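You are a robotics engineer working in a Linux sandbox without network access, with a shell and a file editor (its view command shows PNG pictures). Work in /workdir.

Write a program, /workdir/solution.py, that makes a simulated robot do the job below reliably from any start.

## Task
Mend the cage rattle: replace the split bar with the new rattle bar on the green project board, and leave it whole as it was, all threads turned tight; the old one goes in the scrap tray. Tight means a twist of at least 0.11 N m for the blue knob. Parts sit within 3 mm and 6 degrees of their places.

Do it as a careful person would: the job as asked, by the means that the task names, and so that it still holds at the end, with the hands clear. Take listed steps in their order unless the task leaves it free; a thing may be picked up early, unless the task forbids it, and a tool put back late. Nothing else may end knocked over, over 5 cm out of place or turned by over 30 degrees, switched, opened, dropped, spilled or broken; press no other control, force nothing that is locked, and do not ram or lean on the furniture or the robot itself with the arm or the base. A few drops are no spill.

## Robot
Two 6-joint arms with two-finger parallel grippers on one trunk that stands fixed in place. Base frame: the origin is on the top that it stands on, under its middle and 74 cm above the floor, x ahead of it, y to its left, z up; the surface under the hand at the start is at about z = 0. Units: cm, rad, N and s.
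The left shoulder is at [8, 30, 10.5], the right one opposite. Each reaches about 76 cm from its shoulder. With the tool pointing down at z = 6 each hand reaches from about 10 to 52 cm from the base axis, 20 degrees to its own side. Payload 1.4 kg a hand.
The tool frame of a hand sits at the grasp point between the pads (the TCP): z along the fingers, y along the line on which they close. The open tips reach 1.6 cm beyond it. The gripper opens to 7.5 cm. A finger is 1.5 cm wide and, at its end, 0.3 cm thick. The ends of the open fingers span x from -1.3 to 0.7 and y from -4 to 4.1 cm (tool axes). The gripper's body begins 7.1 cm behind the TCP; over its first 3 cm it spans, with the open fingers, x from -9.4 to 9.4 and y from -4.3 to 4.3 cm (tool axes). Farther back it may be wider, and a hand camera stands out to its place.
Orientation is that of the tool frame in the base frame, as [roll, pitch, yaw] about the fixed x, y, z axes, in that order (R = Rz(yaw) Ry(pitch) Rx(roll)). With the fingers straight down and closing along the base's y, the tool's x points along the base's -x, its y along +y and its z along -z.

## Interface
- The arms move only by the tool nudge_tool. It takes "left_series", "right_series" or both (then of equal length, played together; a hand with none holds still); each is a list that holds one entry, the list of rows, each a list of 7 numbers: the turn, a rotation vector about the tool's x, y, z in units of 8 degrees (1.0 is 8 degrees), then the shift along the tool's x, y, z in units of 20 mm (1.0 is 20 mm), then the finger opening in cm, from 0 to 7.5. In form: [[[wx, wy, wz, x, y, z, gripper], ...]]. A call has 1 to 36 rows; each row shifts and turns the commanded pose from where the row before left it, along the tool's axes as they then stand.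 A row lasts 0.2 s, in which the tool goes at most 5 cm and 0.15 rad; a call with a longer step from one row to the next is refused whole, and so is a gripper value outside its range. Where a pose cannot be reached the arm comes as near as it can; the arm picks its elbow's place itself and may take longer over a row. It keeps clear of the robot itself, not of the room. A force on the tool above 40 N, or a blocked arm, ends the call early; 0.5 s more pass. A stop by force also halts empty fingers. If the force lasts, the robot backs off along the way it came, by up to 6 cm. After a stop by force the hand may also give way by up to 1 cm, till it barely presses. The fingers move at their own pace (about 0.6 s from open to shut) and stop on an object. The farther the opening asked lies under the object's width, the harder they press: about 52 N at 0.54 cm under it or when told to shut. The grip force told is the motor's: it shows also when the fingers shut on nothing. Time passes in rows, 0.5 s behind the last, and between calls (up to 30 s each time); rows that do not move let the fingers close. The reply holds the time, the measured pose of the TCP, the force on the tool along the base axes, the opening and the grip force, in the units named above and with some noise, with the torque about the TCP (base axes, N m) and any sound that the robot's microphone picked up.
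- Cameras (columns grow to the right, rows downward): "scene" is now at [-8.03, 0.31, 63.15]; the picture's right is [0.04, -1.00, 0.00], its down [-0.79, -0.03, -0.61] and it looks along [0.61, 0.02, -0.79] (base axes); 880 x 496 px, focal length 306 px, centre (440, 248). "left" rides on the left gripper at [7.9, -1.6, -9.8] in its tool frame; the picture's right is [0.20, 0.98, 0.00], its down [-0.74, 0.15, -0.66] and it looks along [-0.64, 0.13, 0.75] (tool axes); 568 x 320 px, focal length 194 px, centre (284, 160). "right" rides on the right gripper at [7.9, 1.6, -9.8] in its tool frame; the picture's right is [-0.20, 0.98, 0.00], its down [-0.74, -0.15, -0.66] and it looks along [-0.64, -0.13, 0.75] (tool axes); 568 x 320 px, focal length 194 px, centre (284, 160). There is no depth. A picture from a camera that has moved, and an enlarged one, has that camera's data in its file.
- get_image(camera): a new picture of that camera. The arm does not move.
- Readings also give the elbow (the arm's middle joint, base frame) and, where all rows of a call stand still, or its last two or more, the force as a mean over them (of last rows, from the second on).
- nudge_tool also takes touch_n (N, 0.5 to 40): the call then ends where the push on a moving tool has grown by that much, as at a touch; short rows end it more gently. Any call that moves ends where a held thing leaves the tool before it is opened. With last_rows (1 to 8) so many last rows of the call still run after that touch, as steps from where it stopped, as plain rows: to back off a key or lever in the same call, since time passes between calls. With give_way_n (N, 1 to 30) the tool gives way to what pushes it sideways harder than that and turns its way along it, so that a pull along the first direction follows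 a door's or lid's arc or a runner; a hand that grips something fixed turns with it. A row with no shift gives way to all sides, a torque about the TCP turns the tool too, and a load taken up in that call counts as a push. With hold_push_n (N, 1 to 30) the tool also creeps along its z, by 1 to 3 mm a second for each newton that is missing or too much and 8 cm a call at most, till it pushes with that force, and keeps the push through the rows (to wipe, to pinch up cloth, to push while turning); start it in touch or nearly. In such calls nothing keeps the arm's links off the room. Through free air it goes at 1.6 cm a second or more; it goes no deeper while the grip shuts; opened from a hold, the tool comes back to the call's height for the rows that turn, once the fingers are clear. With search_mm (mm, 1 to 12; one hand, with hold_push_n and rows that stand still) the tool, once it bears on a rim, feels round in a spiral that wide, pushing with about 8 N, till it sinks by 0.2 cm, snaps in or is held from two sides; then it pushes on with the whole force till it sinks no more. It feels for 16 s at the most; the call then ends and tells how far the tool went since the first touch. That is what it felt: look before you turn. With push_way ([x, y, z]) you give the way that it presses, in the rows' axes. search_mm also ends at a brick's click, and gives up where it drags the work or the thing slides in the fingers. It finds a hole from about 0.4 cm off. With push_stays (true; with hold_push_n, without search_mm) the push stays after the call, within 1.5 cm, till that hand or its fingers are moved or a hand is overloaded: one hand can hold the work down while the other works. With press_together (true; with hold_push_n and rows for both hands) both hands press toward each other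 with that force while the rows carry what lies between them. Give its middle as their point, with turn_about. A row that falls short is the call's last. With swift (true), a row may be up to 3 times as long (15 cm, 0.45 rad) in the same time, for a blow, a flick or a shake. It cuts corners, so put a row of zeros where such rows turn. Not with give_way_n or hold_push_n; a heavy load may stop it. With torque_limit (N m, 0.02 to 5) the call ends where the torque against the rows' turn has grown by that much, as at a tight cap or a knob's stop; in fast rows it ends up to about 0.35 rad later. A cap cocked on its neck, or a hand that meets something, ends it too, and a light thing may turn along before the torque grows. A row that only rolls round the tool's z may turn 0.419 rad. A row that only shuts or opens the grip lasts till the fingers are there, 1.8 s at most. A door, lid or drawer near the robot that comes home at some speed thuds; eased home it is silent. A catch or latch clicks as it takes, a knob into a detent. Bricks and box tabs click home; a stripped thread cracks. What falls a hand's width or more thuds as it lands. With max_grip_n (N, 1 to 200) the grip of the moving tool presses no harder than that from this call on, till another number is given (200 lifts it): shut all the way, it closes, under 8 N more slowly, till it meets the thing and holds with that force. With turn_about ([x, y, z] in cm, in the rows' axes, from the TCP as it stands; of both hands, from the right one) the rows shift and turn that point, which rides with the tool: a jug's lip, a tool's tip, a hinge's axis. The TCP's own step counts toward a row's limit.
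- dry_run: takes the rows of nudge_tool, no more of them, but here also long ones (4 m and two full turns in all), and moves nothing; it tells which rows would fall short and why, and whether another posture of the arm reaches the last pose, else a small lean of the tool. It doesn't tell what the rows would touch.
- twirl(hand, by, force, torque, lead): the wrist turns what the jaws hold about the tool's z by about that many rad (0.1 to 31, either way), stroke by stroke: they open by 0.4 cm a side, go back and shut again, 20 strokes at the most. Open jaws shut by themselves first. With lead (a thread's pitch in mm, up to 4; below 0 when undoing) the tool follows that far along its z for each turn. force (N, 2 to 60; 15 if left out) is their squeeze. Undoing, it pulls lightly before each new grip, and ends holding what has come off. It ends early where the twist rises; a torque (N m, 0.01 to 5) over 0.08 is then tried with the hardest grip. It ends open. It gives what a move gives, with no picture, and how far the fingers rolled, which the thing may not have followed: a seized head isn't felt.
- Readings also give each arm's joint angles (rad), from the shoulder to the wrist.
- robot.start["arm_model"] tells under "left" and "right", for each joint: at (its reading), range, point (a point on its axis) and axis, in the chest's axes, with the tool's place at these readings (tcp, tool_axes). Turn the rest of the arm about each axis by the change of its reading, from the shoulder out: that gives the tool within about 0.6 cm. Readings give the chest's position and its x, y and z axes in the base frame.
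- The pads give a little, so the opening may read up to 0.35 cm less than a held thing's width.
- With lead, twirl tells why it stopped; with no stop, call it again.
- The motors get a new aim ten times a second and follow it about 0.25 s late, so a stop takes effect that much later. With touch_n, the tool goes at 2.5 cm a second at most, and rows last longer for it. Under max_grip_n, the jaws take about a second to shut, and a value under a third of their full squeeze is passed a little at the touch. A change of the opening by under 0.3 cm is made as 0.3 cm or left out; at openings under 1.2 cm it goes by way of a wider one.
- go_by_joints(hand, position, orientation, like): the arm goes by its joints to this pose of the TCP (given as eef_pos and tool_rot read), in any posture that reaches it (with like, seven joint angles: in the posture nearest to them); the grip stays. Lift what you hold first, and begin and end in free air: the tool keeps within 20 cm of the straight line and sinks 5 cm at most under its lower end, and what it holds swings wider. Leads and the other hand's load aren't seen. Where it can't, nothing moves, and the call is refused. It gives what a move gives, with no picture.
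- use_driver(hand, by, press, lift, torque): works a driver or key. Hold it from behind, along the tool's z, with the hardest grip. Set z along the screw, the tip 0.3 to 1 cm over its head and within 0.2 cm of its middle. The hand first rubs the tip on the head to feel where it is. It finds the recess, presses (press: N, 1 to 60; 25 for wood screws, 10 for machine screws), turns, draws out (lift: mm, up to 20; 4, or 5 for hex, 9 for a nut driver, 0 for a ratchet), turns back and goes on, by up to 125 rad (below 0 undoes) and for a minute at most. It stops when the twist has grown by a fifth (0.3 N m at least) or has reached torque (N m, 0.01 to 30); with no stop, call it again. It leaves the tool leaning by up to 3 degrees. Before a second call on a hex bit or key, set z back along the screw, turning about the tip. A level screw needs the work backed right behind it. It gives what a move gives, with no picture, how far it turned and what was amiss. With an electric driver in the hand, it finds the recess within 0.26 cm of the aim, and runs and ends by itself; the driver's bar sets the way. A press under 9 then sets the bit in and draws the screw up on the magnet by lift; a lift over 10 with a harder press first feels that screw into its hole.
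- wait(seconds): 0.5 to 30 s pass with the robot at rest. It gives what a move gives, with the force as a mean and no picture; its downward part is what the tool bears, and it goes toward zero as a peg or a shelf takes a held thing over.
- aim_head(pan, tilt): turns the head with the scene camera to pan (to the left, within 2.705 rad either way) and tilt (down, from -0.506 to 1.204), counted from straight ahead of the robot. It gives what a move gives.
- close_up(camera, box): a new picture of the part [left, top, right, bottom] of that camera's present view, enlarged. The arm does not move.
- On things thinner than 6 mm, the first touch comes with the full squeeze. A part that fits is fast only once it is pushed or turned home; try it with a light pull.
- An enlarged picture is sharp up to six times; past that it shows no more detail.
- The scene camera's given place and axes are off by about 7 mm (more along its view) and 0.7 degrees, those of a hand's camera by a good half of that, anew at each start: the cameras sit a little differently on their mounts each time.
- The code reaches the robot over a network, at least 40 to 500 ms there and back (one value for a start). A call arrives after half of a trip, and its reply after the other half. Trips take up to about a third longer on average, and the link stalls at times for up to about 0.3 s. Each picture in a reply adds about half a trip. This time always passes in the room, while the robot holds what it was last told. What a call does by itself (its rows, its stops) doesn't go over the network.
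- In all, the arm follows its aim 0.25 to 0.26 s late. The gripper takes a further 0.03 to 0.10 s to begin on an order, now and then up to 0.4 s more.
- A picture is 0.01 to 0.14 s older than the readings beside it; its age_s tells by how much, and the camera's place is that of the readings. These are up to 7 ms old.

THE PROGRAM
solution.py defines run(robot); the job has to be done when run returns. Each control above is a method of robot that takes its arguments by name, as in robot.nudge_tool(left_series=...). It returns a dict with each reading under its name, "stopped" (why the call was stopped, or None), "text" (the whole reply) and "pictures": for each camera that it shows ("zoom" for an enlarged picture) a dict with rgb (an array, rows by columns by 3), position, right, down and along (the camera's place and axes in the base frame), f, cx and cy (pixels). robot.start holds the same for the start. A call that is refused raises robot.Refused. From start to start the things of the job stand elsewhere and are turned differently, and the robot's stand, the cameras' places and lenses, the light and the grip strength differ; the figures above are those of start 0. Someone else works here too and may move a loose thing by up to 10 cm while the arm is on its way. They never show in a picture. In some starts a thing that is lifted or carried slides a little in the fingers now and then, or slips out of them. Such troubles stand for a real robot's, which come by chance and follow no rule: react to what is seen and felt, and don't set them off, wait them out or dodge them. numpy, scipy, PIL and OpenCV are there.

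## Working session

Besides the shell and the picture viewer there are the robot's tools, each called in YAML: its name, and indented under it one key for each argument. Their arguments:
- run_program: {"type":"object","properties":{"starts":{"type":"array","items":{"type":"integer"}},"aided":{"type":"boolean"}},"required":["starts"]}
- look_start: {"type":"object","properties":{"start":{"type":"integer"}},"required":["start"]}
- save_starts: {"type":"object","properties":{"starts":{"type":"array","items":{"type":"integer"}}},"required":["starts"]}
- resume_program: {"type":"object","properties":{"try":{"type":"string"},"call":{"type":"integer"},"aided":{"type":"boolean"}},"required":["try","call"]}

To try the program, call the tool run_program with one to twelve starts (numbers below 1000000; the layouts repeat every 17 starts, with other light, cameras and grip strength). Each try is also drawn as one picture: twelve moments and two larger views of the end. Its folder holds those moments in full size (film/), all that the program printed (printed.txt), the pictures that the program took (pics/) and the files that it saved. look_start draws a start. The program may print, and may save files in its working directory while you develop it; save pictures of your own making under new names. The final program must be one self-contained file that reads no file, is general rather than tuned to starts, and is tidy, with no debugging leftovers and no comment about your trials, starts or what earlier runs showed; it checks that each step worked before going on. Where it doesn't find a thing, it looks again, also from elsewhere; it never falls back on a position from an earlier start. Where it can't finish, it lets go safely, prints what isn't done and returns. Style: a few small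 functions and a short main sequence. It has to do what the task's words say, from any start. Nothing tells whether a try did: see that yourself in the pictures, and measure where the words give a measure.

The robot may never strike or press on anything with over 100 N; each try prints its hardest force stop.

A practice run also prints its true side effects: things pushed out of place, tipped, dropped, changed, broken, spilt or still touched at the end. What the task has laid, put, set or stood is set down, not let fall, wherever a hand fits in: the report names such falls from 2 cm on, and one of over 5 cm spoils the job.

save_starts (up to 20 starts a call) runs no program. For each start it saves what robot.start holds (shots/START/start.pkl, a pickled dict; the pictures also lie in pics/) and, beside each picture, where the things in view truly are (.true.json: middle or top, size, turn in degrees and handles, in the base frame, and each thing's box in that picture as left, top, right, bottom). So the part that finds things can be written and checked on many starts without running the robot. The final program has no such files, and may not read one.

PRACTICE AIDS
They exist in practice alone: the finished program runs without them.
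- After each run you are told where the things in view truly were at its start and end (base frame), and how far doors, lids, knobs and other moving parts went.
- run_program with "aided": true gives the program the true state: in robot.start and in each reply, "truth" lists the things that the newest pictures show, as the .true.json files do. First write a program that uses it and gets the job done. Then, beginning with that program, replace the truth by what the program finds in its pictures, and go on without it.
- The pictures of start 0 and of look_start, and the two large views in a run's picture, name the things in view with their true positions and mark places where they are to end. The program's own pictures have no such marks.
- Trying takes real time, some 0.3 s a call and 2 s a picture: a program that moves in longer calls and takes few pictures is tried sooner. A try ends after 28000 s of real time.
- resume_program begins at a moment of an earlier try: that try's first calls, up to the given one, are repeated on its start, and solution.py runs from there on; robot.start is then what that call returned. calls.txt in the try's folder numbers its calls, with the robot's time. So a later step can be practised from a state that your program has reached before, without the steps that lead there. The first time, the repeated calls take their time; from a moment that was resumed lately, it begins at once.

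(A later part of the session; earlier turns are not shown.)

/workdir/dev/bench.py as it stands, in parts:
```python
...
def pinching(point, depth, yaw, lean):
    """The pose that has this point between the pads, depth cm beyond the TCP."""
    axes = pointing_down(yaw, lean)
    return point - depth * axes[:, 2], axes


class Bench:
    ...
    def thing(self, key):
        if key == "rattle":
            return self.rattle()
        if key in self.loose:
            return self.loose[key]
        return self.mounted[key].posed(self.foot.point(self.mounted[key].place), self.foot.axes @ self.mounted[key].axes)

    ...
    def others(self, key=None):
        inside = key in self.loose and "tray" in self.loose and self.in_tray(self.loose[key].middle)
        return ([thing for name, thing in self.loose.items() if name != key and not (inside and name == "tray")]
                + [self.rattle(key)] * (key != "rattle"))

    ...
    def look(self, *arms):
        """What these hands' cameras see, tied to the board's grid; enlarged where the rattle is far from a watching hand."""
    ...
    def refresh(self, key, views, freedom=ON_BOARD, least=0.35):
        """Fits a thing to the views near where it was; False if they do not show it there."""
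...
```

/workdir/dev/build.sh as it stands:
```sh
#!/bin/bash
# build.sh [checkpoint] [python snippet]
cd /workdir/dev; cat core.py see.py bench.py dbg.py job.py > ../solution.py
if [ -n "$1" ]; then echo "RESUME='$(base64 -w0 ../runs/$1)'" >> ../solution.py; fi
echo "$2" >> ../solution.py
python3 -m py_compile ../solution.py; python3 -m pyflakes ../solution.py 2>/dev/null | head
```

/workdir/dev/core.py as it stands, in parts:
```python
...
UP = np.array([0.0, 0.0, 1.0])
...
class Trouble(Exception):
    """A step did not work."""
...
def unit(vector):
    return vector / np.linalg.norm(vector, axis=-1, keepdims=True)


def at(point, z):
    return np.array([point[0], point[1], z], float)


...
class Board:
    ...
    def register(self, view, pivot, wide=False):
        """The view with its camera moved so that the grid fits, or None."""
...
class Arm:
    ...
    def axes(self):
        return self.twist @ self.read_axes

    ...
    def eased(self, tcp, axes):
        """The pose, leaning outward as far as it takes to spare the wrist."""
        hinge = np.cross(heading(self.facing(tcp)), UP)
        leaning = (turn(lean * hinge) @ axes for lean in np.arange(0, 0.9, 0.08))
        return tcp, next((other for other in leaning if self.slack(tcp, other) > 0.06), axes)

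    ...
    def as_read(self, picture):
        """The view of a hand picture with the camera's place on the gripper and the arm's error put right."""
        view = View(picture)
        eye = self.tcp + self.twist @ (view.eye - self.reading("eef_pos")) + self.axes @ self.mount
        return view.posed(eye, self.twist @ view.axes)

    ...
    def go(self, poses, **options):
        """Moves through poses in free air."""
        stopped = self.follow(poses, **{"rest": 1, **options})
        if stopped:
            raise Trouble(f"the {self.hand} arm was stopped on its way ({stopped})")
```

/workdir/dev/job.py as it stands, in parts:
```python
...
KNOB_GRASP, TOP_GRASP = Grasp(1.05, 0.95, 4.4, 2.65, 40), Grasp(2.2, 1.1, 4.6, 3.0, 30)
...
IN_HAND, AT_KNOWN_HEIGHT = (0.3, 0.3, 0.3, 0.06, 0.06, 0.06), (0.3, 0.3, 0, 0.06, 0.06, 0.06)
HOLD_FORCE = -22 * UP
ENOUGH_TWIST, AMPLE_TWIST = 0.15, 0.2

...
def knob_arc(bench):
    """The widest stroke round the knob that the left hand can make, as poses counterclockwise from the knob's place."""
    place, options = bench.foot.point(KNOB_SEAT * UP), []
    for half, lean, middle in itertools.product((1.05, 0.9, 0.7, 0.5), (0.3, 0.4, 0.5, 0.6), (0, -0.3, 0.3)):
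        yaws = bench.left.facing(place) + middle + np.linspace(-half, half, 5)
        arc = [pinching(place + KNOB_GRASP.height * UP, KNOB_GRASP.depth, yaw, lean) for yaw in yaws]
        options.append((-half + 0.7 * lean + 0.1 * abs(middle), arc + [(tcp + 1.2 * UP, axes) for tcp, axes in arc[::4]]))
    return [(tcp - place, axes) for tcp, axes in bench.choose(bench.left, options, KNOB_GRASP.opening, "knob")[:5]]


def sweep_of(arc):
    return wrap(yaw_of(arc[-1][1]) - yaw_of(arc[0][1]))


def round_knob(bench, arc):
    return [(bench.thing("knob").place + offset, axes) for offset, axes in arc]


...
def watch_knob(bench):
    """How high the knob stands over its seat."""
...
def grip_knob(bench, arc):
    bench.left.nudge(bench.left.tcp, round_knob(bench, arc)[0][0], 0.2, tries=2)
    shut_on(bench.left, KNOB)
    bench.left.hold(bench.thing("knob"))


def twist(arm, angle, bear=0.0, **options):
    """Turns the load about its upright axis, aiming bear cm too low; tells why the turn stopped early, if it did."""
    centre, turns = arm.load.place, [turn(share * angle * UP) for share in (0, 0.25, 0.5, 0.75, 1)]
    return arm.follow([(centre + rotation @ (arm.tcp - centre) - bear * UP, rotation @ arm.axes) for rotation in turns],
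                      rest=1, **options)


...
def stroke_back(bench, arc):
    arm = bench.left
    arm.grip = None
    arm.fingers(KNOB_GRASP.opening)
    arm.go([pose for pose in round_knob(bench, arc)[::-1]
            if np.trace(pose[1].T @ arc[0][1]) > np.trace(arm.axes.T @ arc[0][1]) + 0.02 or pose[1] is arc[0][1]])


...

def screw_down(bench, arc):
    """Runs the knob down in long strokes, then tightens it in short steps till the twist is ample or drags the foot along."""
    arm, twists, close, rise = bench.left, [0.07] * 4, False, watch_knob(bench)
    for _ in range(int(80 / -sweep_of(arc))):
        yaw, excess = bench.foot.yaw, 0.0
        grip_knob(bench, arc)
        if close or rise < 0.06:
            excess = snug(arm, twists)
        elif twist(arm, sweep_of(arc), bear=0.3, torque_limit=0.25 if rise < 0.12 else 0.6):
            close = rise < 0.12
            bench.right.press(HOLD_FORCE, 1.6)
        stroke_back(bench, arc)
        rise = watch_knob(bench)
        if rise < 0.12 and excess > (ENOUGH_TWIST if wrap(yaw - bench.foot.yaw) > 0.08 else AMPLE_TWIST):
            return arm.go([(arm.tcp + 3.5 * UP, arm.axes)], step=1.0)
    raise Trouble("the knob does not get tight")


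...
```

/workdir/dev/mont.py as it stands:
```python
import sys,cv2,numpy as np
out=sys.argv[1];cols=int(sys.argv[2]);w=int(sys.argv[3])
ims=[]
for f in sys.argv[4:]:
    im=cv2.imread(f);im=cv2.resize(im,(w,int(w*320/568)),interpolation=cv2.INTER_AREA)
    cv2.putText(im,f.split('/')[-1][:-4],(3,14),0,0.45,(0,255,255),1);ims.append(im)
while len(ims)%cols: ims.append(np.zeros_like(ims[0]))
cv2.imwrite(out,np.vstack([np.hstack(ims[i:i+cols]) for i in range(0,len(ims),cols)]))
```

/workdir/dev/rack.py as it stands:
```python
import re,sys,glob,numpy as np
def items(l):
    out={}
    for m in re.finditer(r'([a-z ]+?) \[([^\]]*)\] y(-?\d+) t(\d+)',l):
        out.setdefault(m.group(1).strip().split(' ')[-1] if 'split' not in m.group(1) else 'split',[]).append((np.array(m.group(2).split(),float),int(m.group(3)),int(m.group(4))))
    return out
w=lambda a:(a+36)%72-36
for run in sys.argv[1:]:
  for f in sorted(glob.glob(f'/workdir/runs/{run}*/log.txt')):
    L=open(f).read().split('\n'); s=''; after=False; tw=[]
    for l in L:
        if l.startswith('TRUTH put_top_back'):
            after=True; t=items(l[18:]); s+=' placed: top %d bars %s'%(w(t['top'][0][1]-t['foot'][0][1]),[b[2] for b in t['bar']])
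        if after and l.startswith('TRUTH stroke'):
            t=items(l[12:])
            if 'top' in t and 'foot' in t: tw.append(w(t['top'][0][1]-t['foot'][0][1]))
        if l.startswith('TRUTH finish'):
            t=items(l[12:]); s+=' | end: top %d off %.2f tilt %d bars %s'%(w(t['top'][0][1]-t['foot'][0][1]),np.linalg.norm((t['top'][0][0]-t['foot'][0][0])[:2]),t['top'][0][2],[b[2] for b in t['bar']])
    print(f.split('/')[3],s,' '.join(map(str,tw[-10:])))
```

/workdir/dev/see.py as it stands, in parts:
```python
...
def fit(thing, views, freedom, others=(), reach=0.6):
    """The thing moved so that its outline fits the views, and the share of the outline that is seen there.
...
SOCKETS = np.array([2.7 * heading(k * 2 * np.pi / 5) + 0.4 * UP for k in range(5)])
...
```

```bash
cd /workdir/runs; for s in 39 47; do echo == $s; awk '/CHECKPOINT put_top_back/{f=1} f' 057_start$s/log.txt | awk '/^SNUG/{f=1} f' | grep -E '^l t|TRUTH stroke|nudge' | sed -E 's/oF.*//; s/z \[[^]]*\]//; s/\{.*\}//' | cut -c1-130 | awk -v s=$s '(s==39 && NR>20 && NR<56) || (s==47)' | tail -36; done
```

```text
== 39
l t 1037.1 p [38.22  1.4  11.92] yaw -17  F [ 1.9 -1.9  5.1] M [ 0.   -0.04  0.1 ] w 2.55 36.1    
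l t 1039.0 p [38.1   1.3  11.84] yaw -22  F [ 1.1 -0.2  5.2] M [-0.01  0.11  0.11] w 2.55 35.5    
l t 1041.0 p [38.14  1.38 11.85] yaw -28  F [ 2.1 -1.5  7.6] M [0.05 0.19 0.12] w 2.55 36.4    
l t 1042.3 p [38.45  0.96 11.96] yaw -28  F [-0.3  0.6  1.6] M [0.06 0.03 0.04] w 4.45 0.1    
l t 1045.3 p [38.37  0.78 11.86] yaw 18  F [-2.9  4.8 -2.2] M [-0.04 -0.02 -0.02] w 4.45 0.1    
TRUTH stroke top [38.46  1.21  8.6 ] y94 t0; blue knob [38.46  1.21 11.1 ] y-6 t0; foot [38.46  1.21  5.6 ] y94 t0
      nudge [-0.22  0.36  0.14]
l t 1049.2 p [38.25  1.07 11.86] yaw 18  F [ 3.7 -4.4  1.3] M [0.   0.02 0.02] w 4.45 0.1    
      nudge [-0.08  0.09  0.13]
l t 1050.9 p [38.26  1.09 11.88] yaw 18  F [ 3.  -2.2  0.4] M [0.07 0.09 0.05] w 2.55 35.7    
l t 1052.4 p [38.27  1.13 11.79] yaw 18  F [ 2.8 -3.   8.4] M [0.3  0.26 0.05] w 2.55 36.1    
l t 1054.4 p [38.25  1.16 11.82] yaw 12  F [ 3.7 -3.5  6.2] M [0.26 0.24 0.07] w 2.55 35.6    
l t 1056.3 p [38.25  1.18 11.87] yaw 7  F [-0.5 -1.   0.5] M [0.03 0.02 0.1 ] w 2.55 36.2    
l t 1058.3 p [38.24  1.22 11.86] yaw 1  F [ 1.6 -2.8  3.6] M [0.01 0.11 0.17] w 2.55 35.4    
l t 1060.2 p [38.2   1.23 11.85] yaw -5  F [ 1.6 -2.5  6.6] M [-0.03  0.09  0.1 ] w 2.55 35.9    
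l t 1062.2 p [38.23  1.32 11.85] yaw -11  F [ 3.3 -1.7  6.9] M [0.01 0.06 0.14] w 2.55 35.9    
l t 1064.2 p [38.21  1.28 11.83] yaw -17  F [-1.2  2.7  2.5] M [-0.05  0.09  0.11] w 2.55 35.5    
l t 1066.1 p [38.24  1.37 11.86] yaw -23  F [ 2.8 -1.8  5.2] M [0.08 0.14 0.1 ] w 2.55 35.7    
l t 1068.0 p [38.2   1.32 11.83] yaw -28  F [0.3 0.  5.5] M [0.   0.04 0.14] w 2.55 35.8    
l t 1069.4 p [38.3   0.96 11.86] yaw -29  F [-4.1  3.5 -1. ] M [0.03 0.01 0.04] w 4.45 0.2    
l t 1072.3 p [38.36  0.79 12.05] yaw 18  F [-3.6  4.5 -2. ] M [-0.05 -0.01 -0.07] w 4.45 0.0    
TRUTH stroke top [38.56  1.21  8.6 ] y83 t0; blue knob [38.46  1.21 11.1 ] y-51 t0; foot [38.46  1.21  5.6 ] y94 t0
      nudge [-0.16  0.37 -0.05]
l t 1076.3 p [38.29  1.   11.83] yaw 18  F [ 4.4 -4.3  0.8] M [-0.04  0.04  0.01] w 4.45 0.1    
      nudge [-0.1   0.14  0.17]
l t 1078.0 p [38.29  1.14 11.87] yaw 18  F [-4.5  3.1  0.2] M [-0.01 -0.09  0.01] w 2.55 36.3    
l t 1079.6 p [38.28  1.19 11.8 ] yaw 18  F [ 2.5 -4.7  8.3] M [0.48 0.32 0.02] w 2.55 36.1    
l t 1081.5 p [38.25  1.19 11.82] yaw 12  F [ 2.6 -2.7  5.8] M [-0.03  0.    0.14] w 2.55 36.3    
l t 1083.5 p [38.16  1.17 11.8 ] yaw 6  F [ 2.  -2.1  7.4] M [-0.06  0.09  0.11] w 2.55 36.1    
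l t 1085.4 p [38.23  1.29 11.84] yaw 0  F [ 1.9 -2.4  6.8] M [ 0.13 -0.02  0.11] w 2.55 35.8    
l t 1087.3 p [38.18  1.24 11.81] yaw -5  F [ 2.3 -1.4  6.4] M [-0.06  0.1   0.1 ] w 2.55 36.4    
l t 1089.3 p [38.24  1.38 11.82] yaw -11  F [ 0.2 -1.   5. ] M [0.08 0.13 0.2 ] w 2.55 36.0    
l t 1091.3 p [38.2   1.37 11.82] yaw -17  F [ 2.1 -2.7  8.3] M [0.09 0.17 0.18] w 2.55 36.0    
l t 1093.2 p [38.25  1.46 11.81] yaw -22  F [ 1.  -0.9  6.8] M [0.02 0.04 0.18] w 2.55 36.2    
l t 1095.2 p [38.28  1.5  11.78] yaw -28  F [-4.6  3.7  2.5] M [0.13 0.03 0.17] w 2.55 36.5    
== 47
l t 889.5 p [37.97  1.61 11.77] yaw -16  F [ 2.3 -1.3  4.6] M [-0.08 -0.02  0.06] w 2.52 36.7    
l t 891.1 p [37.99  1.71 11.77] yaw -22  F [ 2.5 -1.3  5.1] M [-0.09  0.03  0.09] w 2.52 36.6    
l t 892.7 p [37.95  1.68 11.74] yaw -28  F [ 1.8 -1.5  8.3] M [-0.07  0.09  0.06] w 2.52 36.6    
l t 893.9 p [38.15  1.28 11.76] yaw -28  F [-2.4  2.2 -1.6] M [0.02 0.04 0.05] w 4.42 0.0    
l t 896.5 p [38.44  1.04 11.95] yaw 18  F [-4.7  4.9 -2.3] M [-0.06 -0.01 -0.05] w 4.42 0.1    
TRUTH stroke top [38.5   1.48  8.6 ] y96 t0; blue knob [38.5   1.48 11.1 ] y-52 t0; foot [38.5   1.48  5.6 ] y96 t0
      nudge [-0.22  0.33  0.05]
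l t 898.3 p [38.33  1.42 11.83] yaw 19  F [ 4.8 -3.5  2.5] M [0.   0.03 0.06] w 4.42 0.0    
      nudge [-0.12 -0.05  0.16]
l t 899.7 p [38.33  1.39 11.95] yaw 18  F [-4.   3.1 -1.4] M [0.06 0.11 0.02] w 2.52 35.8    
l t 900.9 p [38.34  1.46 11.88] yaw 18  F [ 3.7 -4.2  9.2] M [0.42 0.33 0.03] w 2.52 35.9    
l t 902.5 p [38.31  1.46 11.94] yaw 13  F [ 2.9 -2.7  4.2] M [-0.06 -0.02  0.07] w 2.52 36.0    
l t 904.0 p [38.32  1.59 11.93] yaw 7  F [ 3.4 -3.6  5.2] M [ 0.04 -0.08  0.08] w 2.52 35.3    
l t 905.6 p [38.26  1.54 11.94] yaw 1  F [ 3.7 -2.7  4.7] M [-0.03  0.03  0.07] w 2.52 36.1    
l t 907.1 p [38.28  1.62 11.92] yaw -5  F [-0.9  0.1  1.2] M [ 0.04 -0.05  0.08] w 2.52 35.4    
l t 908.7 p [38.23  1.57 11.89] yaw -10  F [-2.1  2.7  1.9] M [-0.03 -0.14  0.07] w 2.52 35.2    
l t 910.3 p [38.27  1.65 11.94] yaw -16  F [ 1.4 -0.5  3.6] M [-0.06 -0.08  0.07] w 2.52 35.3    
l t 911.9 p [38.25  1.71 11.92] yaw -22  F [ 2.5 -2.5  6.1] M [0.11 0.14 0.04] w 2.52 35.7    
l t 913.4 p [38.26  1.71 11.91] yaw -28  F [-1.1  0.7  3.5] M [ 0.02 -0.03  0.04] w 2.52 35.7    
l t 914.4 p [38.68  1.15 11.96] yaw -28  F [-3.4  3.  -1.7] M [0.04 0.02 0.04] w 4.42 0.1    
l t 917.1 p [38.61  0.77 12.11] yaw 18  F [-3.7  5.  -2.4] M [-0.06 -0.01 -0.03] w 4.42 0.2    
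TRUTH stroke top [38.5   1.48  8.6 ] y96 t0; blue knob [38.5   1.48 11.1 ] y-96 t0; foot [38.5   1.48  5.6 ] y96 t0
      nudge [-0.39  0.61 -0.11]
l t 919.1 p [38.31  1.32 11.64] yaw 19  F [ 4.5 -4.5  1.5] M [-0.01  0.08  0.02] w 4.42 0.0    
      nudge [-0.08  0.05  0.35]
l t 920.5 p [38.33  1.46 11.67] yaw 18  F [ 5.2 -4.1  1.6] M [0.29 0.34 0.02] w 2.55 36.6    
l t 921.6 p [38.29  1.45 11.52] yaw 18  F [ 4.3 -4.1  8.7] M [ 0.45  0.36 -0.02] w 2.55 36.8    
l t 923.2 p [38.25  1.48 11.56] yaw 13  F [ 1.8 -1.2  1.8] M [0.09 0.1  0.13] w 2.55 36.7    
l t 924.8 p [38.25  1.5  11.59] yaw 7  F [ 3.  -2.8  3.1] M [0.   0.1  0.17] w 2.55 36.4    
l t 926.4 p [38.2   1.52 11.6 ] yaw 1  F [ 3.3 -2.9  3.7] M [0.02 0.17 0.25] w 2.55 36.4    
l t 927.9 p [38.21  1.59 11.6 ] yaw -4  F [ 3.1 -3.3  5.2] M [0.17 0.38 0.3 ] w 2.55 36.5    
l t 928.9 p [38.39  1.43 11.73] yaw -5  F [-0.5 -0.4  1.2] M [0.05 0.02 0.05] w 4.45 0.0    
l t 930.6 p [38.42  1.31 12.04] yaw 17  F [-2.9  4.6 -1.1] M [-0.06 -0.04 -0.05] w 4.45 0.0    
TRUTH stroke top [38.5   1.48  8.6 ] y87 t0; blue knob [38.5   1.48 11.1 ] y-116 t0; foot [38.5   1.48  5.6 ] y96 t0
l t 933.1 p [38.37  1.33 15.52] yaw 18  F [-5.   4.3 -3.3] M [-0.07 -0.02 -0.05] w 4.45 0.1    
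l t 937.3 p [32.77 31.82 14.99] yaw 18  F [3.5 0.7 0.3] M [0.02 0.03 0.02] w 4.45 0.2    
```

```bash
cd /workdir; cat dev/snug.py; cat > dev/phase.py <<'EOF'
import re,sys,glob,numpy as np
exec(open('/workdir/dev/rack.py').read().split('for run in')[0])
W=lambda a:(a+60)%360-60
for run in sys.argv[1:]:
  for f in sorted(glob.glob(f'/workdir/runs/{run}*/log.txt')):
    L=open(f).read().split('\n'); out=[]; sn=[]; zs=[]; last=None
    for l in L:
        m=re.match(r'l t [\d.]+ p \[([^\]]*)\] yaw \S+ z \[([^\]]*)\]',l)
        if m:
            lean=np.linalg.norm(np.array(m.group(2).split(),float)); last=float(m.group(1).split()[2])-1.56*np.sqrt(1-lean**2)-0.65*lean-10.0
        if l.startswith('SNUG'): sn.append(float(l.split()[1])); zs.append(last)
        if l.startswith('TRUTH stroke') and sn:
            t=items(l[12:])
            if 'knob' in t and 'foot' in t and 'top' in t: out.append('%4d/%3d M%.2f h%.2f'%(W(t['knob'][0][1]-t['foot'][0][1]),w(t['top'][0][1]-t['foot'][0][1]),np.mean(sn[-2:]),np.mean(zs)))
            sn=[];zs=[]
    print(f.split('/')[3][4:],'|'.join(out[-6:]))
EOF
python3 dev/phase.py 047 055 057
```

```text
import re,sys
for run in sys.argv[1:]:
    L=open(f'/workdir/runs/{run}/log.txt').read().split('\n')
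    out=[];cur='';F=''
    for l in L:
        l=re.sub(r' +',' ',l).replace('[ ','[')
        if l.startswith('l t'): F=re.search(r'F \[([^]]*)\]',l)[1].split()[2]
        if l.startswith('RISE'): cur="R"+l.split()[-1]+" r"+l.split()[-2]
        if l.startswith('TRUTH stroke'):
            g=lambda n:re.search(n+r' \[([^]]*)\] y(-?\d+) t(\d+)',l)
            k,t,f=g('knob'),g('top'),g('foot')
            if k and t and f: cur+=f' k{(int(k[2])-int(f[2]))%360} top{(int(t[2])-int(f[2])+36)%72-36} foot{f[2]}'
            out.append(cur)
        if l.startswith('SNUG'): out[-1]+=f' {l.split()[1]}({round(float(F))})'
    print('==',run); print('\n'.join(o for o in out[-int(14):] if '(' in o or o is out[-1]))
start20  162/  0 M0.07 h0.03| 118/  0 M0.04 h0.06|  72/ -1 M0.10 h-0.02|  30/ -1 M0.17 h-0.07|   5/ -1 M0.29 h0.19
start21  257/  0 M0.07 h0.20| 212/  0 M0.08 h0.30| 168/  1 M0.07 h0.18| 123/  1 M0.09 h0.10|  78/ -1 M0.14 h0.26|  43/  0 M0.28 h0.16
start22  193/  0 M0.07 h0.06| 148/ -3 M0.12 h0.05| 104/ -3 M0.23 h0.10|  79/ -2 M0.30 h0.13
start23  299/  0 M0.09 h0.23| 254/  0 M0.08 h0.16| 209/  0 M0.09 h0.19| 165/  0 M0.09 h0.06| 121/ -1 M0.12 h0.08|  81/ -1 M0.29 h0.30
start24 
start25  232/  0 M0.09 h0.07| 186/  0 M0.08 h0.04| 139/ -1 M0.07 h0.17|  94/  0 M0.10 h-0.16|  52/ -1 M0.27 h0.22|  39/  1 M0.29 h0.08
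start26 
start27  210/  1 M0.05 h0.24| 165/  1 M0.06 h0.26| 120/  1 M0.08 h0.14|  77/ -1 M0.19 h0.27|  54/  0 M0.28 h0.19
start24  278/  0 M0.08 h0.36| 229/  1 M0.07 h0.36| 184/  1 M0.10 h0.15| 134/  0 M0.08 h0.45|  93/ -1 M0.20 h0.14|  73/ -1 M0.29 h0.04
start26  217/  0 M0.09 h0.00| 172/  0 M0.08 h0.09| 128/  0 M0.07 h0.06|  85/ -1 M0.18 h0.11|  53/  0 M0.29 h0.17
start28  255/-10 M0.08 h-0.14| 210/  1 M0.05 h0.35| 167/  1 M0.07 h0.02| 122/  1 M0.08 h-0.01|  79/  0 M0.14 h0.05|  47/  0 M0.29 h0.02
start29  172/  0 M0.11 h0.12| 127/  0 M0.08 h0.13|  82/ -1 M0.08 h0.04|  38/ -1 M0.18 h0.06|  -3/ -2 M0.27 h0.09| -13/ -1 M0.32 h0.10
start30  226/  0 M0.05 h0.01| 179/  0 M0.07 h0.11| 132/  0 M0.04 h0.21|  87/ -1 M0.13 h0.02|  48/ -1 M0.26 h0.06|  28/  0 M0.28 h0.09
start31  266/  0 M0.06 h0.20| 221/  0 M0.06 h0.24| 177/ -5 M0.12 h0.06| 133/ -5 M0.15 h0.08|  99/ -3 M0.33 h0.15
start32  245/  0 M0.06 h0.29| 201/  1 M0.09 h-0.05| 156/  1 M0.07 h0.22| 116/  0 M0.19 h0.35|  93/  0 M0.28 h0.08
start34  168/  0 M0.06 h0.00| 123/  0 M0.07 h0.11|  78/  0 M0.07 h0.11|  34/ -1 M0.15 h0.10|   4/  0 M0.28 h0.04
start37  256/  0 M0.07 h0.15| 212/  1 M0.08 h0.12| 167/  0 M0.08 h0.14| 121/  0 M0.08 h-0.05|  78/  0 M0.15 h0.15|  43/ -1 M0.28 h0.10
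start38  201/  1 M0.07 h0.21| 155/  0 M0.06 h0.28| 111/  0 M0.09 h0.23|  69/ -1 M0.18 h0.47|  41/ -1 M0.32 h0.26
start39  -55/  0 M0.06 h0.28| 260/  0 M0.11 h0.17| 215/-11 M0.12 h0.16| 171/-15 M0.17 h0.13| 135/-16 M0.33 h0.30
start40  209/  0 M0.08 h0.06| 163/  0 M0.08 h0.08| 118/  0 M0.10 h0.13|  73/ -1 M0.12 h0.17|  30/ -1 M0.21 h0.11|   9/ -1 M0.31 h0.03
start41  275/  1 M0.10 h-0.06| 222/  1 M0.06 h0.56| 175/  1 M0.07 h0.06| 131/  1 M0.09 h-0.01|  88/  0 M0.21 h0.29|  54/  0 M0.31 h0.11
start42  253/  0 M0.07 h0.04| 208/  0 M0.10 h0.01| 163/  0 M0.10 h0.10| 118/  0 M0.08 h0.18|  73/ -1 M0.15 h0.23|  39/ -1 M0.29 h0.18
start43  189/  0 M0.08 h0.04| 131/  0 M0.07 h0.09|  85/  0 M0.07 h0.15|  43/  0 M0.13 h0.34|  16/ -1 M0.30 h0.07
start44  272/  0 M0.07 h0.18| 216/  0 M0.07 h0.29| 169/ -1 M0.07 h0.21| 125/ -1 M0.08 h0.26|  80/ -2 M0.13 h0.15|  38/ -1 M0.30 h0.06
start45  220/  0 M0.06 h0.14| 168/  0 M0.09 h0.12| 121/ -1 M0.07 h0.19|  76/ -1 M0.07 h0.38|  32/ -1 M0.15 h-0.12|   2/ -1 M0.29 h0.16
start46  170/  0 M0.11 h0.03| 126/ -1 M0.08 h-0.02|  83/ -1 M0.08 h0.10|  40/ -1 M0.23 h0.06|   9/ -1 M0.35 h0.24
start47  212/  0 M0.07 h0.08| 168/  0 M0.04 h0.24| 148/ -9 M0.28 h-0.10
start48  263/ -4 M0.09 h-0.03| 217/  0 M0.07 h0.22| 173/  1 M0.10 h0.16| 128/  1 M0.08 h0.10|  86/ -1 M0.17 h0.11|  66/  0 M0.29 h0.20
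start51  254/  0 M0.07 h0.25| 209/  0 M0.06 h0.20| 165/  1 M0.10 h0.15| 120/  0 M0.05 h0.12|  77/  0 M0.18 h0.08|  45/  0 M0.28 h0.13
start54  206/ -1 M0.06 h0.05| 163/ -1 M0.07 h0.20| 118/ -1 M0.08 h0.22|  74/ -2 M0.08 h0.18|  32/ -2 M0.23 h0.26|  18/ -1 M0.29 h0.18
```

```bash
cd /workdir/runs; ls 057_start39/pics | wc -l; ls 057_start39/pics | tail -24 | tr '\n' ' '; cat 057_start39/pics/$(ls 057_start39/pics | grep 'right.json' | tail -1) | head -c 700; grep CHECKPOINT 057_start39/log.txt
```

```text
424
587_left.json 587_left.png 588_right.json 588_right.png 589_scene.json 589_scene.png 603_left.json 603_left.png 604_right.json 604_right.png 605_scene.json 605_scene.png 619_left.json 619_left.png 620_right.json 620_right.png 621_scene.json 621_scene.png 623_scene.json 623_scene.png 627_zoom.json 627_zoom.png 628_scene.json 628_scene.png {"position": [27.45, -3.0, 11.36], "right": [0.5647, 0.4203, 0.7103], "down": [0.3258, -0.9042, 0.276], "along": [0.7582, 0.0756, -0.6475], "f": 194.4, "cx": 284.0, "cy": 160.0, "age_s": 0.106}CHECKPOINT survey 19
CHECKPOINT take_knob_off 200
CHECKPOINT take_top_off 225
CHECKPOINT scrap_split_bar 258
CHECKPOINT fit_new_bar 298
CHECKPOINT put_top_back 359
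CHECKPOINT put_knob_back 583
CHECKPOINT finish 588
```

```bash
cd /workdir/dev; cat > t24.py <<'EOF'
import sys,time,pickle,json,glob,re
from PIL import Image
for f in ('core','see','bench','job'): exec(open(f'/workdir/dev/{f}.py').read())
exec(open('/workdir/dev/rack.py').read().split('for run in')[0])
np.set_printoptions(precision=2,suppress=True,linewidth=200)
def LOG(*a): pass
def load(path):
    class U(pickle.Unpickler):
        def persistent_load(s,k): return None if k=='robot' else (np.zeros(k[1],np.uint8) if k[0]=='img' else k[1]) if isinstance(k,tuple) else globals()[k[4:]]
    return U(open(path,'rb')).load()[1]
def pic(p):
    d=json.load(open(p[:-4]+'.json')); d['rgb']=np.array(Image.open(p).convert('RGB')); return d
def pairs(run,n):
    b=load(f'/workdir/runs/{run}/ck_put_knob_back.pkl')
    truth=[items(l[12:]) for l in open(f'/workdir/runs/{run}/log.txt') if l.startswith('TRUTH stroke')][-n:]
    for t,fl,fr in zip(truth,sorted(glob.glob(f'/workdir/runs/{run}/pics/*_left.png'))[-n:],sorted(glob.glob(f'/workdir/runs/{run}/pics/*_right.png'))[-n:]):
        views=[]
        for arm,f in ((b.left,fl),(b.right,fr)):
            v=arm.as_read(pic(f)); v=b.board.register(v,b.foot.place)
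            if v is not None: views.append(v)
        b.refresh('rattle',views)
        yield b,views,w(t['top'][0][1]-t['foot'][0][1]),fl
if __name__=='__main__':
  for run in sys.argv[1:]:
    for b,views,true,fl in pairs(run,4):
        t=time.time()
        fits=[fit(b.thing(k),views,(0.3,0.3,0,0.1,0.1,0),b.others(k)) for k in range(5)]
        leans=np.array([bar.axes[:,2]@unit(np.cross(UP,at(bar.place-b.foot.place,0))) for bar,_ in fits])
        print(run,len(views),'true',true,'est',np.degrees(leans)*2.3,np.array([s for _,s in fits]),'%.1fs'%(time.time()-t))
EOF
python3 t24.py 057_start39 057_start47 055_start31 057_start40 057_start51; python3 mont.py /tmp/m.png 2 640 ../runs/057_start39/pics/619_left.png ../runs/057_start39/pics/620_right.png
```

```text
057_start39 2 true 0 est [ 0.    1.24 -1.16  0.01  1.76] [0.   0.85 0.87 0.99 0.84] 0.2s
057_start39 2 true -11 est [ 0.   -2.29 -0.9  -8.38  1.76] [0.   0.9  0.86 1.   0.82] 0.2s
057_start39 2 true -15 est [  0.    -3.51  -1.2  -11.85   1.54] [0.   0.9  0.86 1.   0.83] 0.2s
057_start39 2 true -16 est [  0.    -4.72  -0.15 -12.29   0.95] [0.   0.9  0.8  0.9  0.78] 0.2s
057_start47 2 true -1 est [ 0.    1.96  0.15 -0.61  1.49] [0.   0.8  0.97 1.   0.95] 0.2s
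057_start47 2 true 0 est [ 0.    1.85  0.17 -0.04  1.41] [0.   0.8  0.96 1.   0.91] 0.2s
057_start47 2 true 0 est [ 0.    1.89 -0.59  0.34  1.09] [0.   0.8  0.96 0.96 0.86] 0.2s
057_start47 2 true -9 est [ 0.   -0.32  1.08 -6.58  2.23] [0.   0.85 0.95 1.   0.88] 0.2s
055_start31 2 true 0 est [ 0.    1.69 -0.07 -0.75  2.73] [0.   0.95 0.83 0.94 0.91] 0.2s
055_start31 2 true -5 est [ 0.   -0.11 -1.34 -3.47  3.34] [0.   0.95 0.83 0.96 0.93] 0.2s
055_start31 2 true -5 est [ 0.   -0.3  -0.95 -0.83  2.25] [0.   0.95 0.94 0.99 0.87] 0.2s
055_start31 2 true -3 est [ 0.    1.08  0.09 -2.11  3.57] [0.   0.95 0.86 0.99 0.89] 0.2s
057_start40 2 true 0 est [ 0.    1.59  1.69 -1.1   2.81] [0.   0.9  0.95 1.   0.92] 0.2s
057_start40 2 true -1 est [ 0.    0.69  2.48 -0.54  2.82] [0.   0.9  0.94 1.   0.92] 0.2s
057_start40 2 true -1 est [ 0.    1.34  1.77 -0.65  3.11] [0.   0.9  0.91 1.   0.92] 0.2s
057_start40 2 true -1 est [ 0.    2.05  1.78 -0.75  3.06] [0.   0.9  1.   1.   0.91] 0.2s
057_start51 2 true 1 est [ 0.    1.78  1.96 -0.81  1.39] [0.   0.9  0.97 0.95 1.  ] 0.2s
057_start51 2 true 0 est [ 0.    1.62  1.27 -0.75  1.83] [0.   0.9  0.97 0.97 0.95] 0.2s
057_start51 2 true 0 est [ 0.    1.03  0.69 -0.81  1.59] [0.   0.9  0.96 0.97 0.94] 0.2s
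057_start51 2 true 0 est [0.   1.86 1.46 0.14 2.01] [0.   0.95 0.95 0.97 0.93] 0.2s
```

View /tmp/m.png

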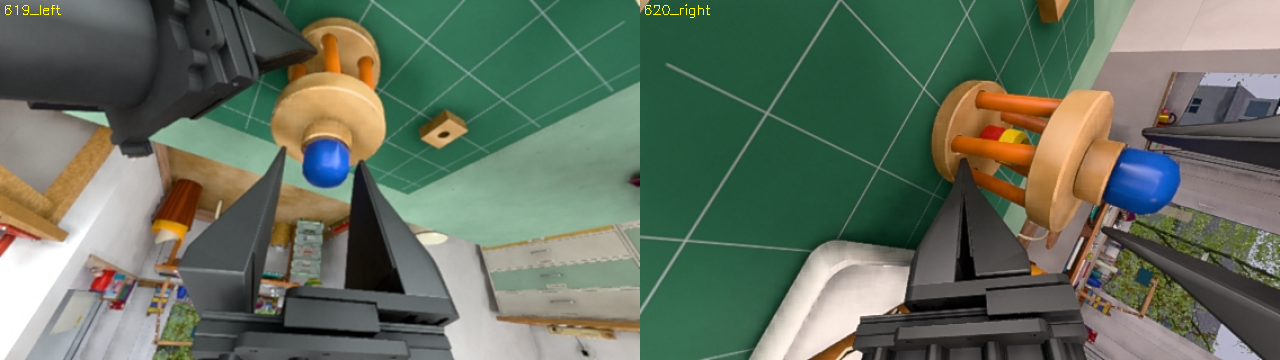

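```bash
cd /workdir/runs; grep -n -m1 -B22 'TROUBLE' 057_start54/log.txt | grep -v register | sed -E 's/z \[[^]]*\]//' | cut -c1-190; grep HOLD 057_start*/log.txt | awk '{print $2}' | cut -c1-4 | tr '\n' ' '
```

```text
41-choose left knob (0.6, 0.27, -0.84) [(array([26.64,  2.09, 11.96]), -114, np.float64(0.3)), (array([26.5 ,  2.12, 11.96]), -84, np.float64(0.3)), (array([26.36,  2.06, 11.96]), -54, np.fl
42-l t 50.7 p [26.64  1.84 11.93] yaw -114  F [ 2.8 -2.6  2.1] M [0.07 0.01 0.  ] w 4.39 0.0    oF [-0.5, -0.4, 21.7]
46-  refresh rattle [26.53  1.86  0.8 ] d [0.01 0.02 0.  ] yaw -0.1 tilt 0.0 share 0.77
47-  refresh knob [26.53  1.86 10.05] d [0.   0.   0.05] yaw -0.1 tilt 0.0 share 0.88
48-RISE 3.19 0.048
49-TRUTH stroke top [26.55  1.86  8.6 ] y90 t0; blue knob [26.55  1.76 11.  ] y90 t0; foot [26.55  1.86  5.6 ] y90 t0
50-      nudge [-0.    0.3   0.09]
51-l t 54.6 p [26.67  2.21 11.91] yaw -114  F [ 3.8 -4.6  1.7] M [ 0.02 -0.08  0.  ] w 4.39 0.1    oF [-0.7, 0.1, 22.7]
52-      nudge [-0.02 -0.09  0.1 ]
53-l t 56.3 p [26.7   2.23 11.96] yaw -115  F [ 2.1 -2.5 -0.1] M [0.05 0.02 0.05] w 2.52 36.2 {'max_grip_n': 40}   oF [-0.2, 0.4, 22.1]
54-l t 61.8 p [26.2   1.6  11.86] yaw 5  F [-2.5  1.5  2. ] M [ 0.23  0.06 -0.1 ] w 2.52 36.0    oF [0.7, 0.2, 23.4]
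55-l t 63.0 p [26.1   1.88 11.81] yaw 6  F [ 0.3 -0.7  1.6] M [-0.07  0.   -0.05] w 4.42 0.0    oF [0.3, 0.8, 22.5]
56-l t 68.3 p [26.61  2.41 11.89] yaw -113  F [-2.6  0.9 -0.9] M [ 0.02 -0.07  0.01] w 4.42 0.1    oF [0.4, -0.9, 22.8]
59-  refresh rattle [26.53  1.87  0.8 ] d [-0.    0.01  0.  ] yaw 0.0 tilt 0.0 share 0.79
60-  refresh knob [26.53  1.87 10.07] d [0.   0.   0.03] yaw 0.0 tilt 0.0 share 0.92
61-RISE 3.23 0.075
62-TRUTH stroke top [26.55  1.86  8.6 ] y90 t0; blue knob [26.55  1.86 11.1 ] y-153 t0; foot [26.55  1.86  5.6 ] y90 t0
63:TROUBLE take_knob_off the right hand has no hold on the foot
2.41 2.31 2.55 2.48 2.43 2.40 2.48 2.43 2.50 2.55 2.55 2.45 2.49 2.46 2.53 2.41 2.52 2.44 2.35 2.58 2.60 2.65 3.17 2.82 2.63 
```

```bash
cd /workdir/dev; python3 - <<'EOF'
def sub(f,a,b,n=1):
    s=open(f).read(); assert s.count(a)==n,(f,a,s.count(a)); open(f,'w').write(s.replace(a,b))
sub('job.py','''HOLD_FORCE = -22 * UP
''','''# The knob is turned by its upper half, so that the fingertips stay off the hub of the top.
TURNING_HEIGHT = 1.4
HOLD_FORCE = -22 * UP
''')
sub('job.py','pinching(place + KNOB_GRASP.height * UP, KNOB_GRASP.depth, yaw, lean)','pinching(place + TURNING_HEIGHT * UP, KNOB_GRASP.depth, yaw, lean)')
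sub('job.py','round_knob(bench, arc)[0][0], 0.2, tries=2)','round_knob(bench, arc)[0][0], 0.15, tries=3)')
sub('job.py','''def screw_down(bench, arc):''','''def cage_twisted(bench):
    """True if a bar leans round the post, as it does when the top has been dragged along with the knob."""
    views = bench.look(bench.left, bench.right)
    bars = [fit(bench.thing(key), views, (0.3, 0.3, 0, 0.1, 0.1, 0), bench.others(key))[0] for key in range(len(SOCKETS))]
    LOG('CAGE', [round(float(bar.axes[:, 2] @ unit(np.cross(UP, bar.place - bench.foot.place))), 3) for bar in bars])
    return min(bar.axes[:, 2] @ unit(np.cross(UP, bar.place - bench.foot.place)) for bar in bars) < -0.023


def slacken(bench, arc):
    """Turns the knob back till the cage has sprung straight."""
    for _ in range(3):
        stroke_back(bench, arc[::-1])
        watch_knob(bench)
        grip_knob(bench, arc[::-1])
        twist(bench.left, -sweep_of(arc))
        stroke_back(bench, arc)
        if not cage_twisted(bench):
            return
    raise Trouble("the cage stays twisted")


def screw_down(bench, arc):''')
sub('job.py','''            return arm.go([(arm.tcp + 3.5 * UP, arm.axes)], step=1.0)
''','''            if not cage_twisted(bench):
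                print(f"The knob has taken a twist of {excess:.2f} N m.")
                return arm.go([arm.eased(arm.tcp + 3.5 * UP, arm.axes)], step=1.0)
            slacken(bench, arc)
''')
EOF
sed -n '/^def screw_down/,/^def blem/p' job.py; cd ..; dev/build.sh 057_start39/ck_put_knob_back.pkl '
_D=DEBUG
def DEBUG(robot,bench,steps):
    bench,steps,u=_D(robot,bench,steps); bench.done-=1
    return bench,STEPS[bench.done:],u
'
```

```text
def screw_down(bench, arc):
    """Runs the knob down in long strokes, then tightens it in short steps till the twist is ample or drags the foot along."""
    arm, twists, close, rise = bench.left, [0.07] * 4, False, watch_knob(bench)
    for _ in range(int(80 / -sweep_of(arc))):
        yaw, excess = bench.foot.yaw, 0.0
        grip_knob(bench, arc)
        if close or rise < 0.06:
            excess = snug(arm, twists)
        elif twist(arm, sweep_of(arc), bear=0.3, torque_limit=0.25 if rise < 0.12 else 0.6):
            close = rise < 0.12
            bench.right.press(HOLD_FORCE, 1.6)
        stroke_back(bench, arc)
        rise = watch_knob(bench)
        if rise < 0.12 and excess > (ENOUGH_TWIST if wrap(yaw - bench.foot.yaw) > 0.08 else AMPLE_TWIST):
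            if not cage_twisted(bench):
                print(f"The knob has taken a twist of {excess:.2f} N m.")
                return arm.go([arm.eased(arm.tcp + 3.5 * UP, arm.axes)], step=1.0)
            slacken(bench, arc)
    raise Trouble("the knob does not get tight")


# ---------------------------------------------------------------- the split bar

def blemishes(bench, view):
```

resume_program:
  try: "057_start39"
  call: 583
  aided: true

```text
start 39: the program ran to its end; ended at 1465 s after 190 calls; force stops 0; side effects: none; picture: runs/058_start39/film.png
truly, at the start (base frame, cm): red rattle ring middle [38.5, 2.0, 3.0], turned 90.0 degrees; rattle bar middle [39.3, 4.6, 4.8], turned 90.0 degrees; rattle bar middle [36.3, 3.6, 4.8], turned 90.0 degrees; rattle bar middle [36.3, 0.4, 4.8], turned 90.0 degrees; rattle bar middle [38.5, 15.0, 4.4], turned 90.0 degrees; rattle top middle [38.5, 2.0, 8.7], turned 90.0 degrees; blue knob middle [38.5, 2.0, 11.1], turned 90.0 degrees; rattle scrap top [38.5, -12.5, 1.2], turned 90.0 degrees; scrap tray middle [38.5, -12.5, 1.9], turned 90.0 degrees; pink t-shirt middle [23.9, 50.7, 3.2], its own corners (two of the hem, then the upper outer ends) [[34.1, 53.4, 0.2], [25.2, 54.9, 0.1], [16.6, 57.9, 0.3], [27.7, 41.4, 0.1]], the middle of its top edge [14.3, 47.3, 0.9], 23% lying open; rattle foot middle [38.5, 2.0, 5.7], turned 90.0 degrees; green project board middle [38.5, 2.0, 1.2], turned 90.0 degrees
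truly, at the end (base frame, cm): red rattle ring middle [39.3, 1.9, 3.0], turned 85.0 degrees; yellow rattle ring middle [39.3, 1.9, 4.5], turned 85.0 degrees; rattle bar middle [40.3, 4.3, 4.8], turned 105.0 degrees; rattle bar middle [37.2, 3.6, 4.8], turned 87.0 degrees; rattle bar middle [37.0, 0.5, 4.8], turned 96.0 degrees; rattle bar middle [39.9, -0.8, 4.8], turned 78.0 degrees; rattle top middle [39.3, 1.8, 8.7], turned 84.0 degrees; blue knob middle [39.3, 1.9, 11.1], turned 99.0 degrees; split bar middle [38.1, -12.8, 1.7], turned 117.0 degrees; rattle scrap top [38.6, -12.6, 1.2], turned 90.0 degrees; scrap tray middle [38.6, -12.6, 1.9], turned 90.0 degrees; pink t-shirt middle [23.9, 50.7, 3.2], its own corners (two of the hem, then the upper outer ends) [[34.1, 53.4, 0.2], [25.2, 54.9, 0.1], [16.6, 57.9, 0.3], [27.7, 41.4, 0.1]], the middle of its top edge [14.3, 47.3, 0.9], 23% lying open; rattle foot middle [39.3, 1.9, 5.7], turned 85.0 degrees; green project board middle [38.6, 1.9, 1.2], turned 90.0 degrees
The knob has taken a twist of 0.21 N m.
The rattle is mended, its knob is tight and the split bar lies in the scrap tray.
```

```bash
cd /workdir; grep -E 'CAGE|TRUTH stroke' runs/058_start39/log.txt | sed -E 's/\[[0-9. ]*\] y/y/g' | cut -c1-120; grep 'TRUTH finish' runs/058_start39/log.txt | sed -E 's/\[[-0-9. ]*\] y/y/g'; python3 dev/phase.py 058
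```

```text
TRUTH stroke top y75 t0; blue knob y-134 t0; foot y91 t0
TRUTH stroke top y70 t0; blue knob y-146 t0; foot y88 t0
CAGE [-0.062, -0.033, 0.014, -0.094, 0.015]
TRUTH stroke top y70 t0; blue knob y-146 t0; foot y88 t0
CAGE [-0.035, -0.016, 0.009, -0.076, 0.02]
TRUTH stroke top y75 t0; blue knob y-50 t0; foot y88 t0
CAGE [0.0, 0.008, 0.011, -0.028, 0.022]
TRUTH stroke top y87 t0; blue knob y72 t0; foot y88 t0
CAGE [0.0, 0.011, -0.006, 0.006, 0.011]
TRUTH stroke top y88 t0; blue knob y141 t0; foot y88 t0
TRUTH stroke top y88 t0; blue knob y11 t0; foot y88 t0
TRUTH stroke top y88 t0; blue knob y-37 t0; foot y87 t0
TRUTH stroke top y88 t0; blue knob y-95 t0; foot y87 t0
TRUTH stroke top y88 t0; blue knob y-141 t0; foot y87 t0
TRUTH stroke top y87 t0; blue knob y174 t0; foot y87 t0
TRUTH stroke top y85 t0; blue knob y130 t0; foot y86 t0
TRUTH stroke top y84 t0; blue knob y99 t0; foot y85 t0
CAGE [0.002, 0.013, 0.002, 0.005, 0.018]
TRUTH finish red ring y85 t0; yellow ring y85 t0; bar y105 t0; bar y87 t0; bar y96 t0; bar y78 t0; bar y91 t0; top y84 t0; blue knob y99 t0; split bar y117 t90; scrap tray y90 t0; foot y85 t0
start39  236/  1 M0.06 h0.68| 178/  1 M0.08 h0.56| 132/  1 M0.06 h0.48|  87/  0 M0.10 h0.67|  44/ -1 M0.12 h0.57|  14/ -1 M0.29 h0.86
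```

```bash
cd /workdir; python3 - <<'EOF'
s=open('dev/job.py').read()
a='''    for _ in range(3):
        stroke_back(bench, arc[::-1])'''
assert a in s
open('dev/job.py','w').write(s.replace(a,a.replace('range(3)','range(5)')))
EOF
cat runs/05[578]*/log.txt | grep -oE "'(sound|heard|microphone)[^']*'" | sed -E 's/[0-9.]+/N/g' | sort | uniq -c | sort -rn | head; dev/build.sh 047_start21/ck_put_top_back.pkl "DROPS=[('knob',(-7,5,3.5),0.55,0,(0,0,0))]"
```

```text
      1 'heard: thud'
```

resume_program:
  try: "047_start21"
  call: 384
  aided: true

```text
start 21: the program ran to its end; ended at 1240 s after 396 calls; force stops 0; side effects: none; picture: runs/059_start21/film.png
truly, at the start (base frame, cm): rattle bar middle [31.3, -1.4, 4.8], turned 90.0 degrees; rattle bar middle [31.3, -4.6, 4.8], turned 90.0 degrees; rattle bar middle [33.5, 10.0, 4.4], turned 90.0 degrees; rattle top middle [33.5, -3.0, 8.7], turned 90.0 degrees; blue knob middle [33.5, -3.0, 11.1], turned 90.0 degrees; rattle scrap top [33.5, -17.5, 1.2], turned 90.0 degrees; scrap tray middle [33.5, -17.5, 1.9], turned 90.0 degrees; pink t-shirt middle [18.9, 45.7, 3.2], its own corners (two of the hem, then the upper outer ends) [[29.1, 48.4, 0.2], [20.2, 49.9, 0.1], [11.6, 52.9, 0.3], [22.7, 36.4, 0.1]], the middle of its top edge [9.3, 42.3, 0.9], 23% lying open; rattle foot middle [33.5, -3.0, 5.7], turned 90.0 degrees; green project board middle [33.5, -3.0, 1.2], turned 90.0 degrees
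truly, at the end (base frame, cm): red rattle ring middle [34.8, -3.3, 3.0], turned 85.0 degrees; rattle bar middle [35.9, -0.9, 4.8], turned 83.0 degrees; rattle bar middle [32.8, -1.6, 4.8], turned 84.0 degrees; rattle bar middle [32.5, -4.7, 4.8], turned 85.0 degrees; rattle bar middle [35.4, -6.0, 4.8], turned 86.0 degrees; rattle top middle [34.8, -3.4, 8.7], turned 85.0 degrees; blue knob middle [34.8, -3.3, 11.1], turned -133.0 degrees; split bar middle [33.6, -17.8, 1.7], turned 115.0 degrees; rattle scrap top [34.1, -17.6, 1.2], turned 90.0 degrees; scrap tray middle [34.1, -17.6, 1.9], turned 90.0 degrees; pink t-shirt middle [18.9, 45.7, 3.2], its own corners (two of the hem, then the upper outer ends) [[29.1, 48.4, 0.2], [20.2, 49.9, 0.1], [11.6, 52.9, 0.3], [22.7, 36.4, 0.1]], the middle of its top edge [9.3, 42.3, 0.9], 23% lying open; rattle foot middle [34.8, -3.3, 5.7], turned 85.0 degrees; green project board middle [34.1, -3.1, 1.2], turned 90.0 degrees
While trying to screw the knob on tight: debug drop.
While trying to screw the knob on tight: the left hand has no clear way to the knob.
The knob has taken a twist of 0.21 N m.
The rattle is mended, its knob is tight and the split bar lies in the scrap tray.
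```

```bash
cd /workdir; python3 dev/phase.py 059; python3 dev/snug.py 059_start21; grep RISE runs/059_start21/log.txt | awk '{printf "%s ",$3}'; echo;  grep 'TRUTH stroke' runs/059_start21/log.txt | sed -E 's/.*knob \[[0-9. -]* ([0-9.]+) *\] y(-?[0-9]+).*/\1:\2/' | tr '\n' ' '; echo; grep 'TRUTH stroke' runs/047_start21/log.txt | sed -E 's/.*knob \[[0-9. -]* ([0-9.]+) *\] y(-?[0-9]+).*/\1:\2/' | tr '\n' ' '
```

```text
start21   -1/  0 M0.09 h0.62| -53/  0 M0.04 h0.55| 259/  0 M0.08 h0.45| 213/ -1 M0.10 h0.54| 171/ -1 M0.16 h0.52| 142/  0 M0.29 h0.43
== 059_start21
R0.052 r2.43 k138 top0 foot90 0.04(5) 0.08(0) 0.08(5) 0.08(3) 0.08(4) 0.1(0) 0.06(2) 0.1(5)
R0.059 r2.45 k91 top0 foot90 0.07(4) 0.07(3) 0.06(2) 0.07(4) 0.04(7) 0.05(1) 0.05(5) 0.05(2)
R0.049 r2.46 k45 top0 foot90 0.07(4) 0.07(0) 0.08(4) 0.06(3) 0.09(2) 0.13(-1) 0.08(1) 0.1(0)
R0.032 r2.44 k359 top0 foot89 0.09(0) 0.07(3) 0.05(3) 0.06(5) 0.1(4) 0.1(7) 0.04(0) 0.05(2)
R0.013 r2.44 k307 top0 foot89 0.06(4) 0.06(0) 0.05(2) 0.05(4) 0.11(3) 0.07(5) 0.08(6) 0.07(0)
R0.01 r2.43 k259 top0 foot89 0.1(3) 0.08(3) 0.09(4) 0.07(5) 0.07(6) 0.08(6) 0.1(6) 0.09(0)
R0.005 r2.43 k213 top-1 foot89 0.04(4) 0.09(4) 0.11(4) 0.14(1) 0.12(0) 0.13(4) 0.15(0) 0.17(6)
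R-0.007 r2.4 k171 top-1 foot87 0.16(4) 0.17(2) 0.2(2) 0.22(3) 0.3(3) 0.28(0)
R-0.011 r2.38 k142 top0 foot85
0.55 0.521 0.489 0.451 0.422 0.386 0.357 0.325 0.292 0.255 0.216 0.183 0.149 0.104 0.052 0.059 0.049 0.032 0.013 0.01 0.005 -0.007 -0.011 
11.6:50 11.5:-72 11.5:171 11.5:50 11.4:-70 11.4:-176 11.4:67 11.3:-40 11.3:-161 11.3:89 11.2:-41 11.2:-159 11.2:95 11.1:-26 11.1:-132 11.1:-179 11.1:135 11.1:88 11.1:36 11.:-12 11.:-58 11.:-102 11.:-133 
11.:90 11.1:-148 11.1:-26 11.1:79 11.1:-159 11.2:-42 11.2:79 11.2:-158 11.3:-42 11.3:79 11.3:-160 11.4:-56 11.4:66 11.4:-177 11.5:-57 11.5:65 11.5:169 11.6:-59 11.6:-40 11.5:-164 11.5:78 11.5:-41 11.4:-163 11.4:79 11.4:-41 11.3:-162 11.3:93 11.3:-29 11.2:-146 11.2:94 11.2:-29 11.1:-147 11.1:93 11.1:31 11.1:-13 11.1:-58 11.1:-103 11.:-148 11.:167 11.:131 
```

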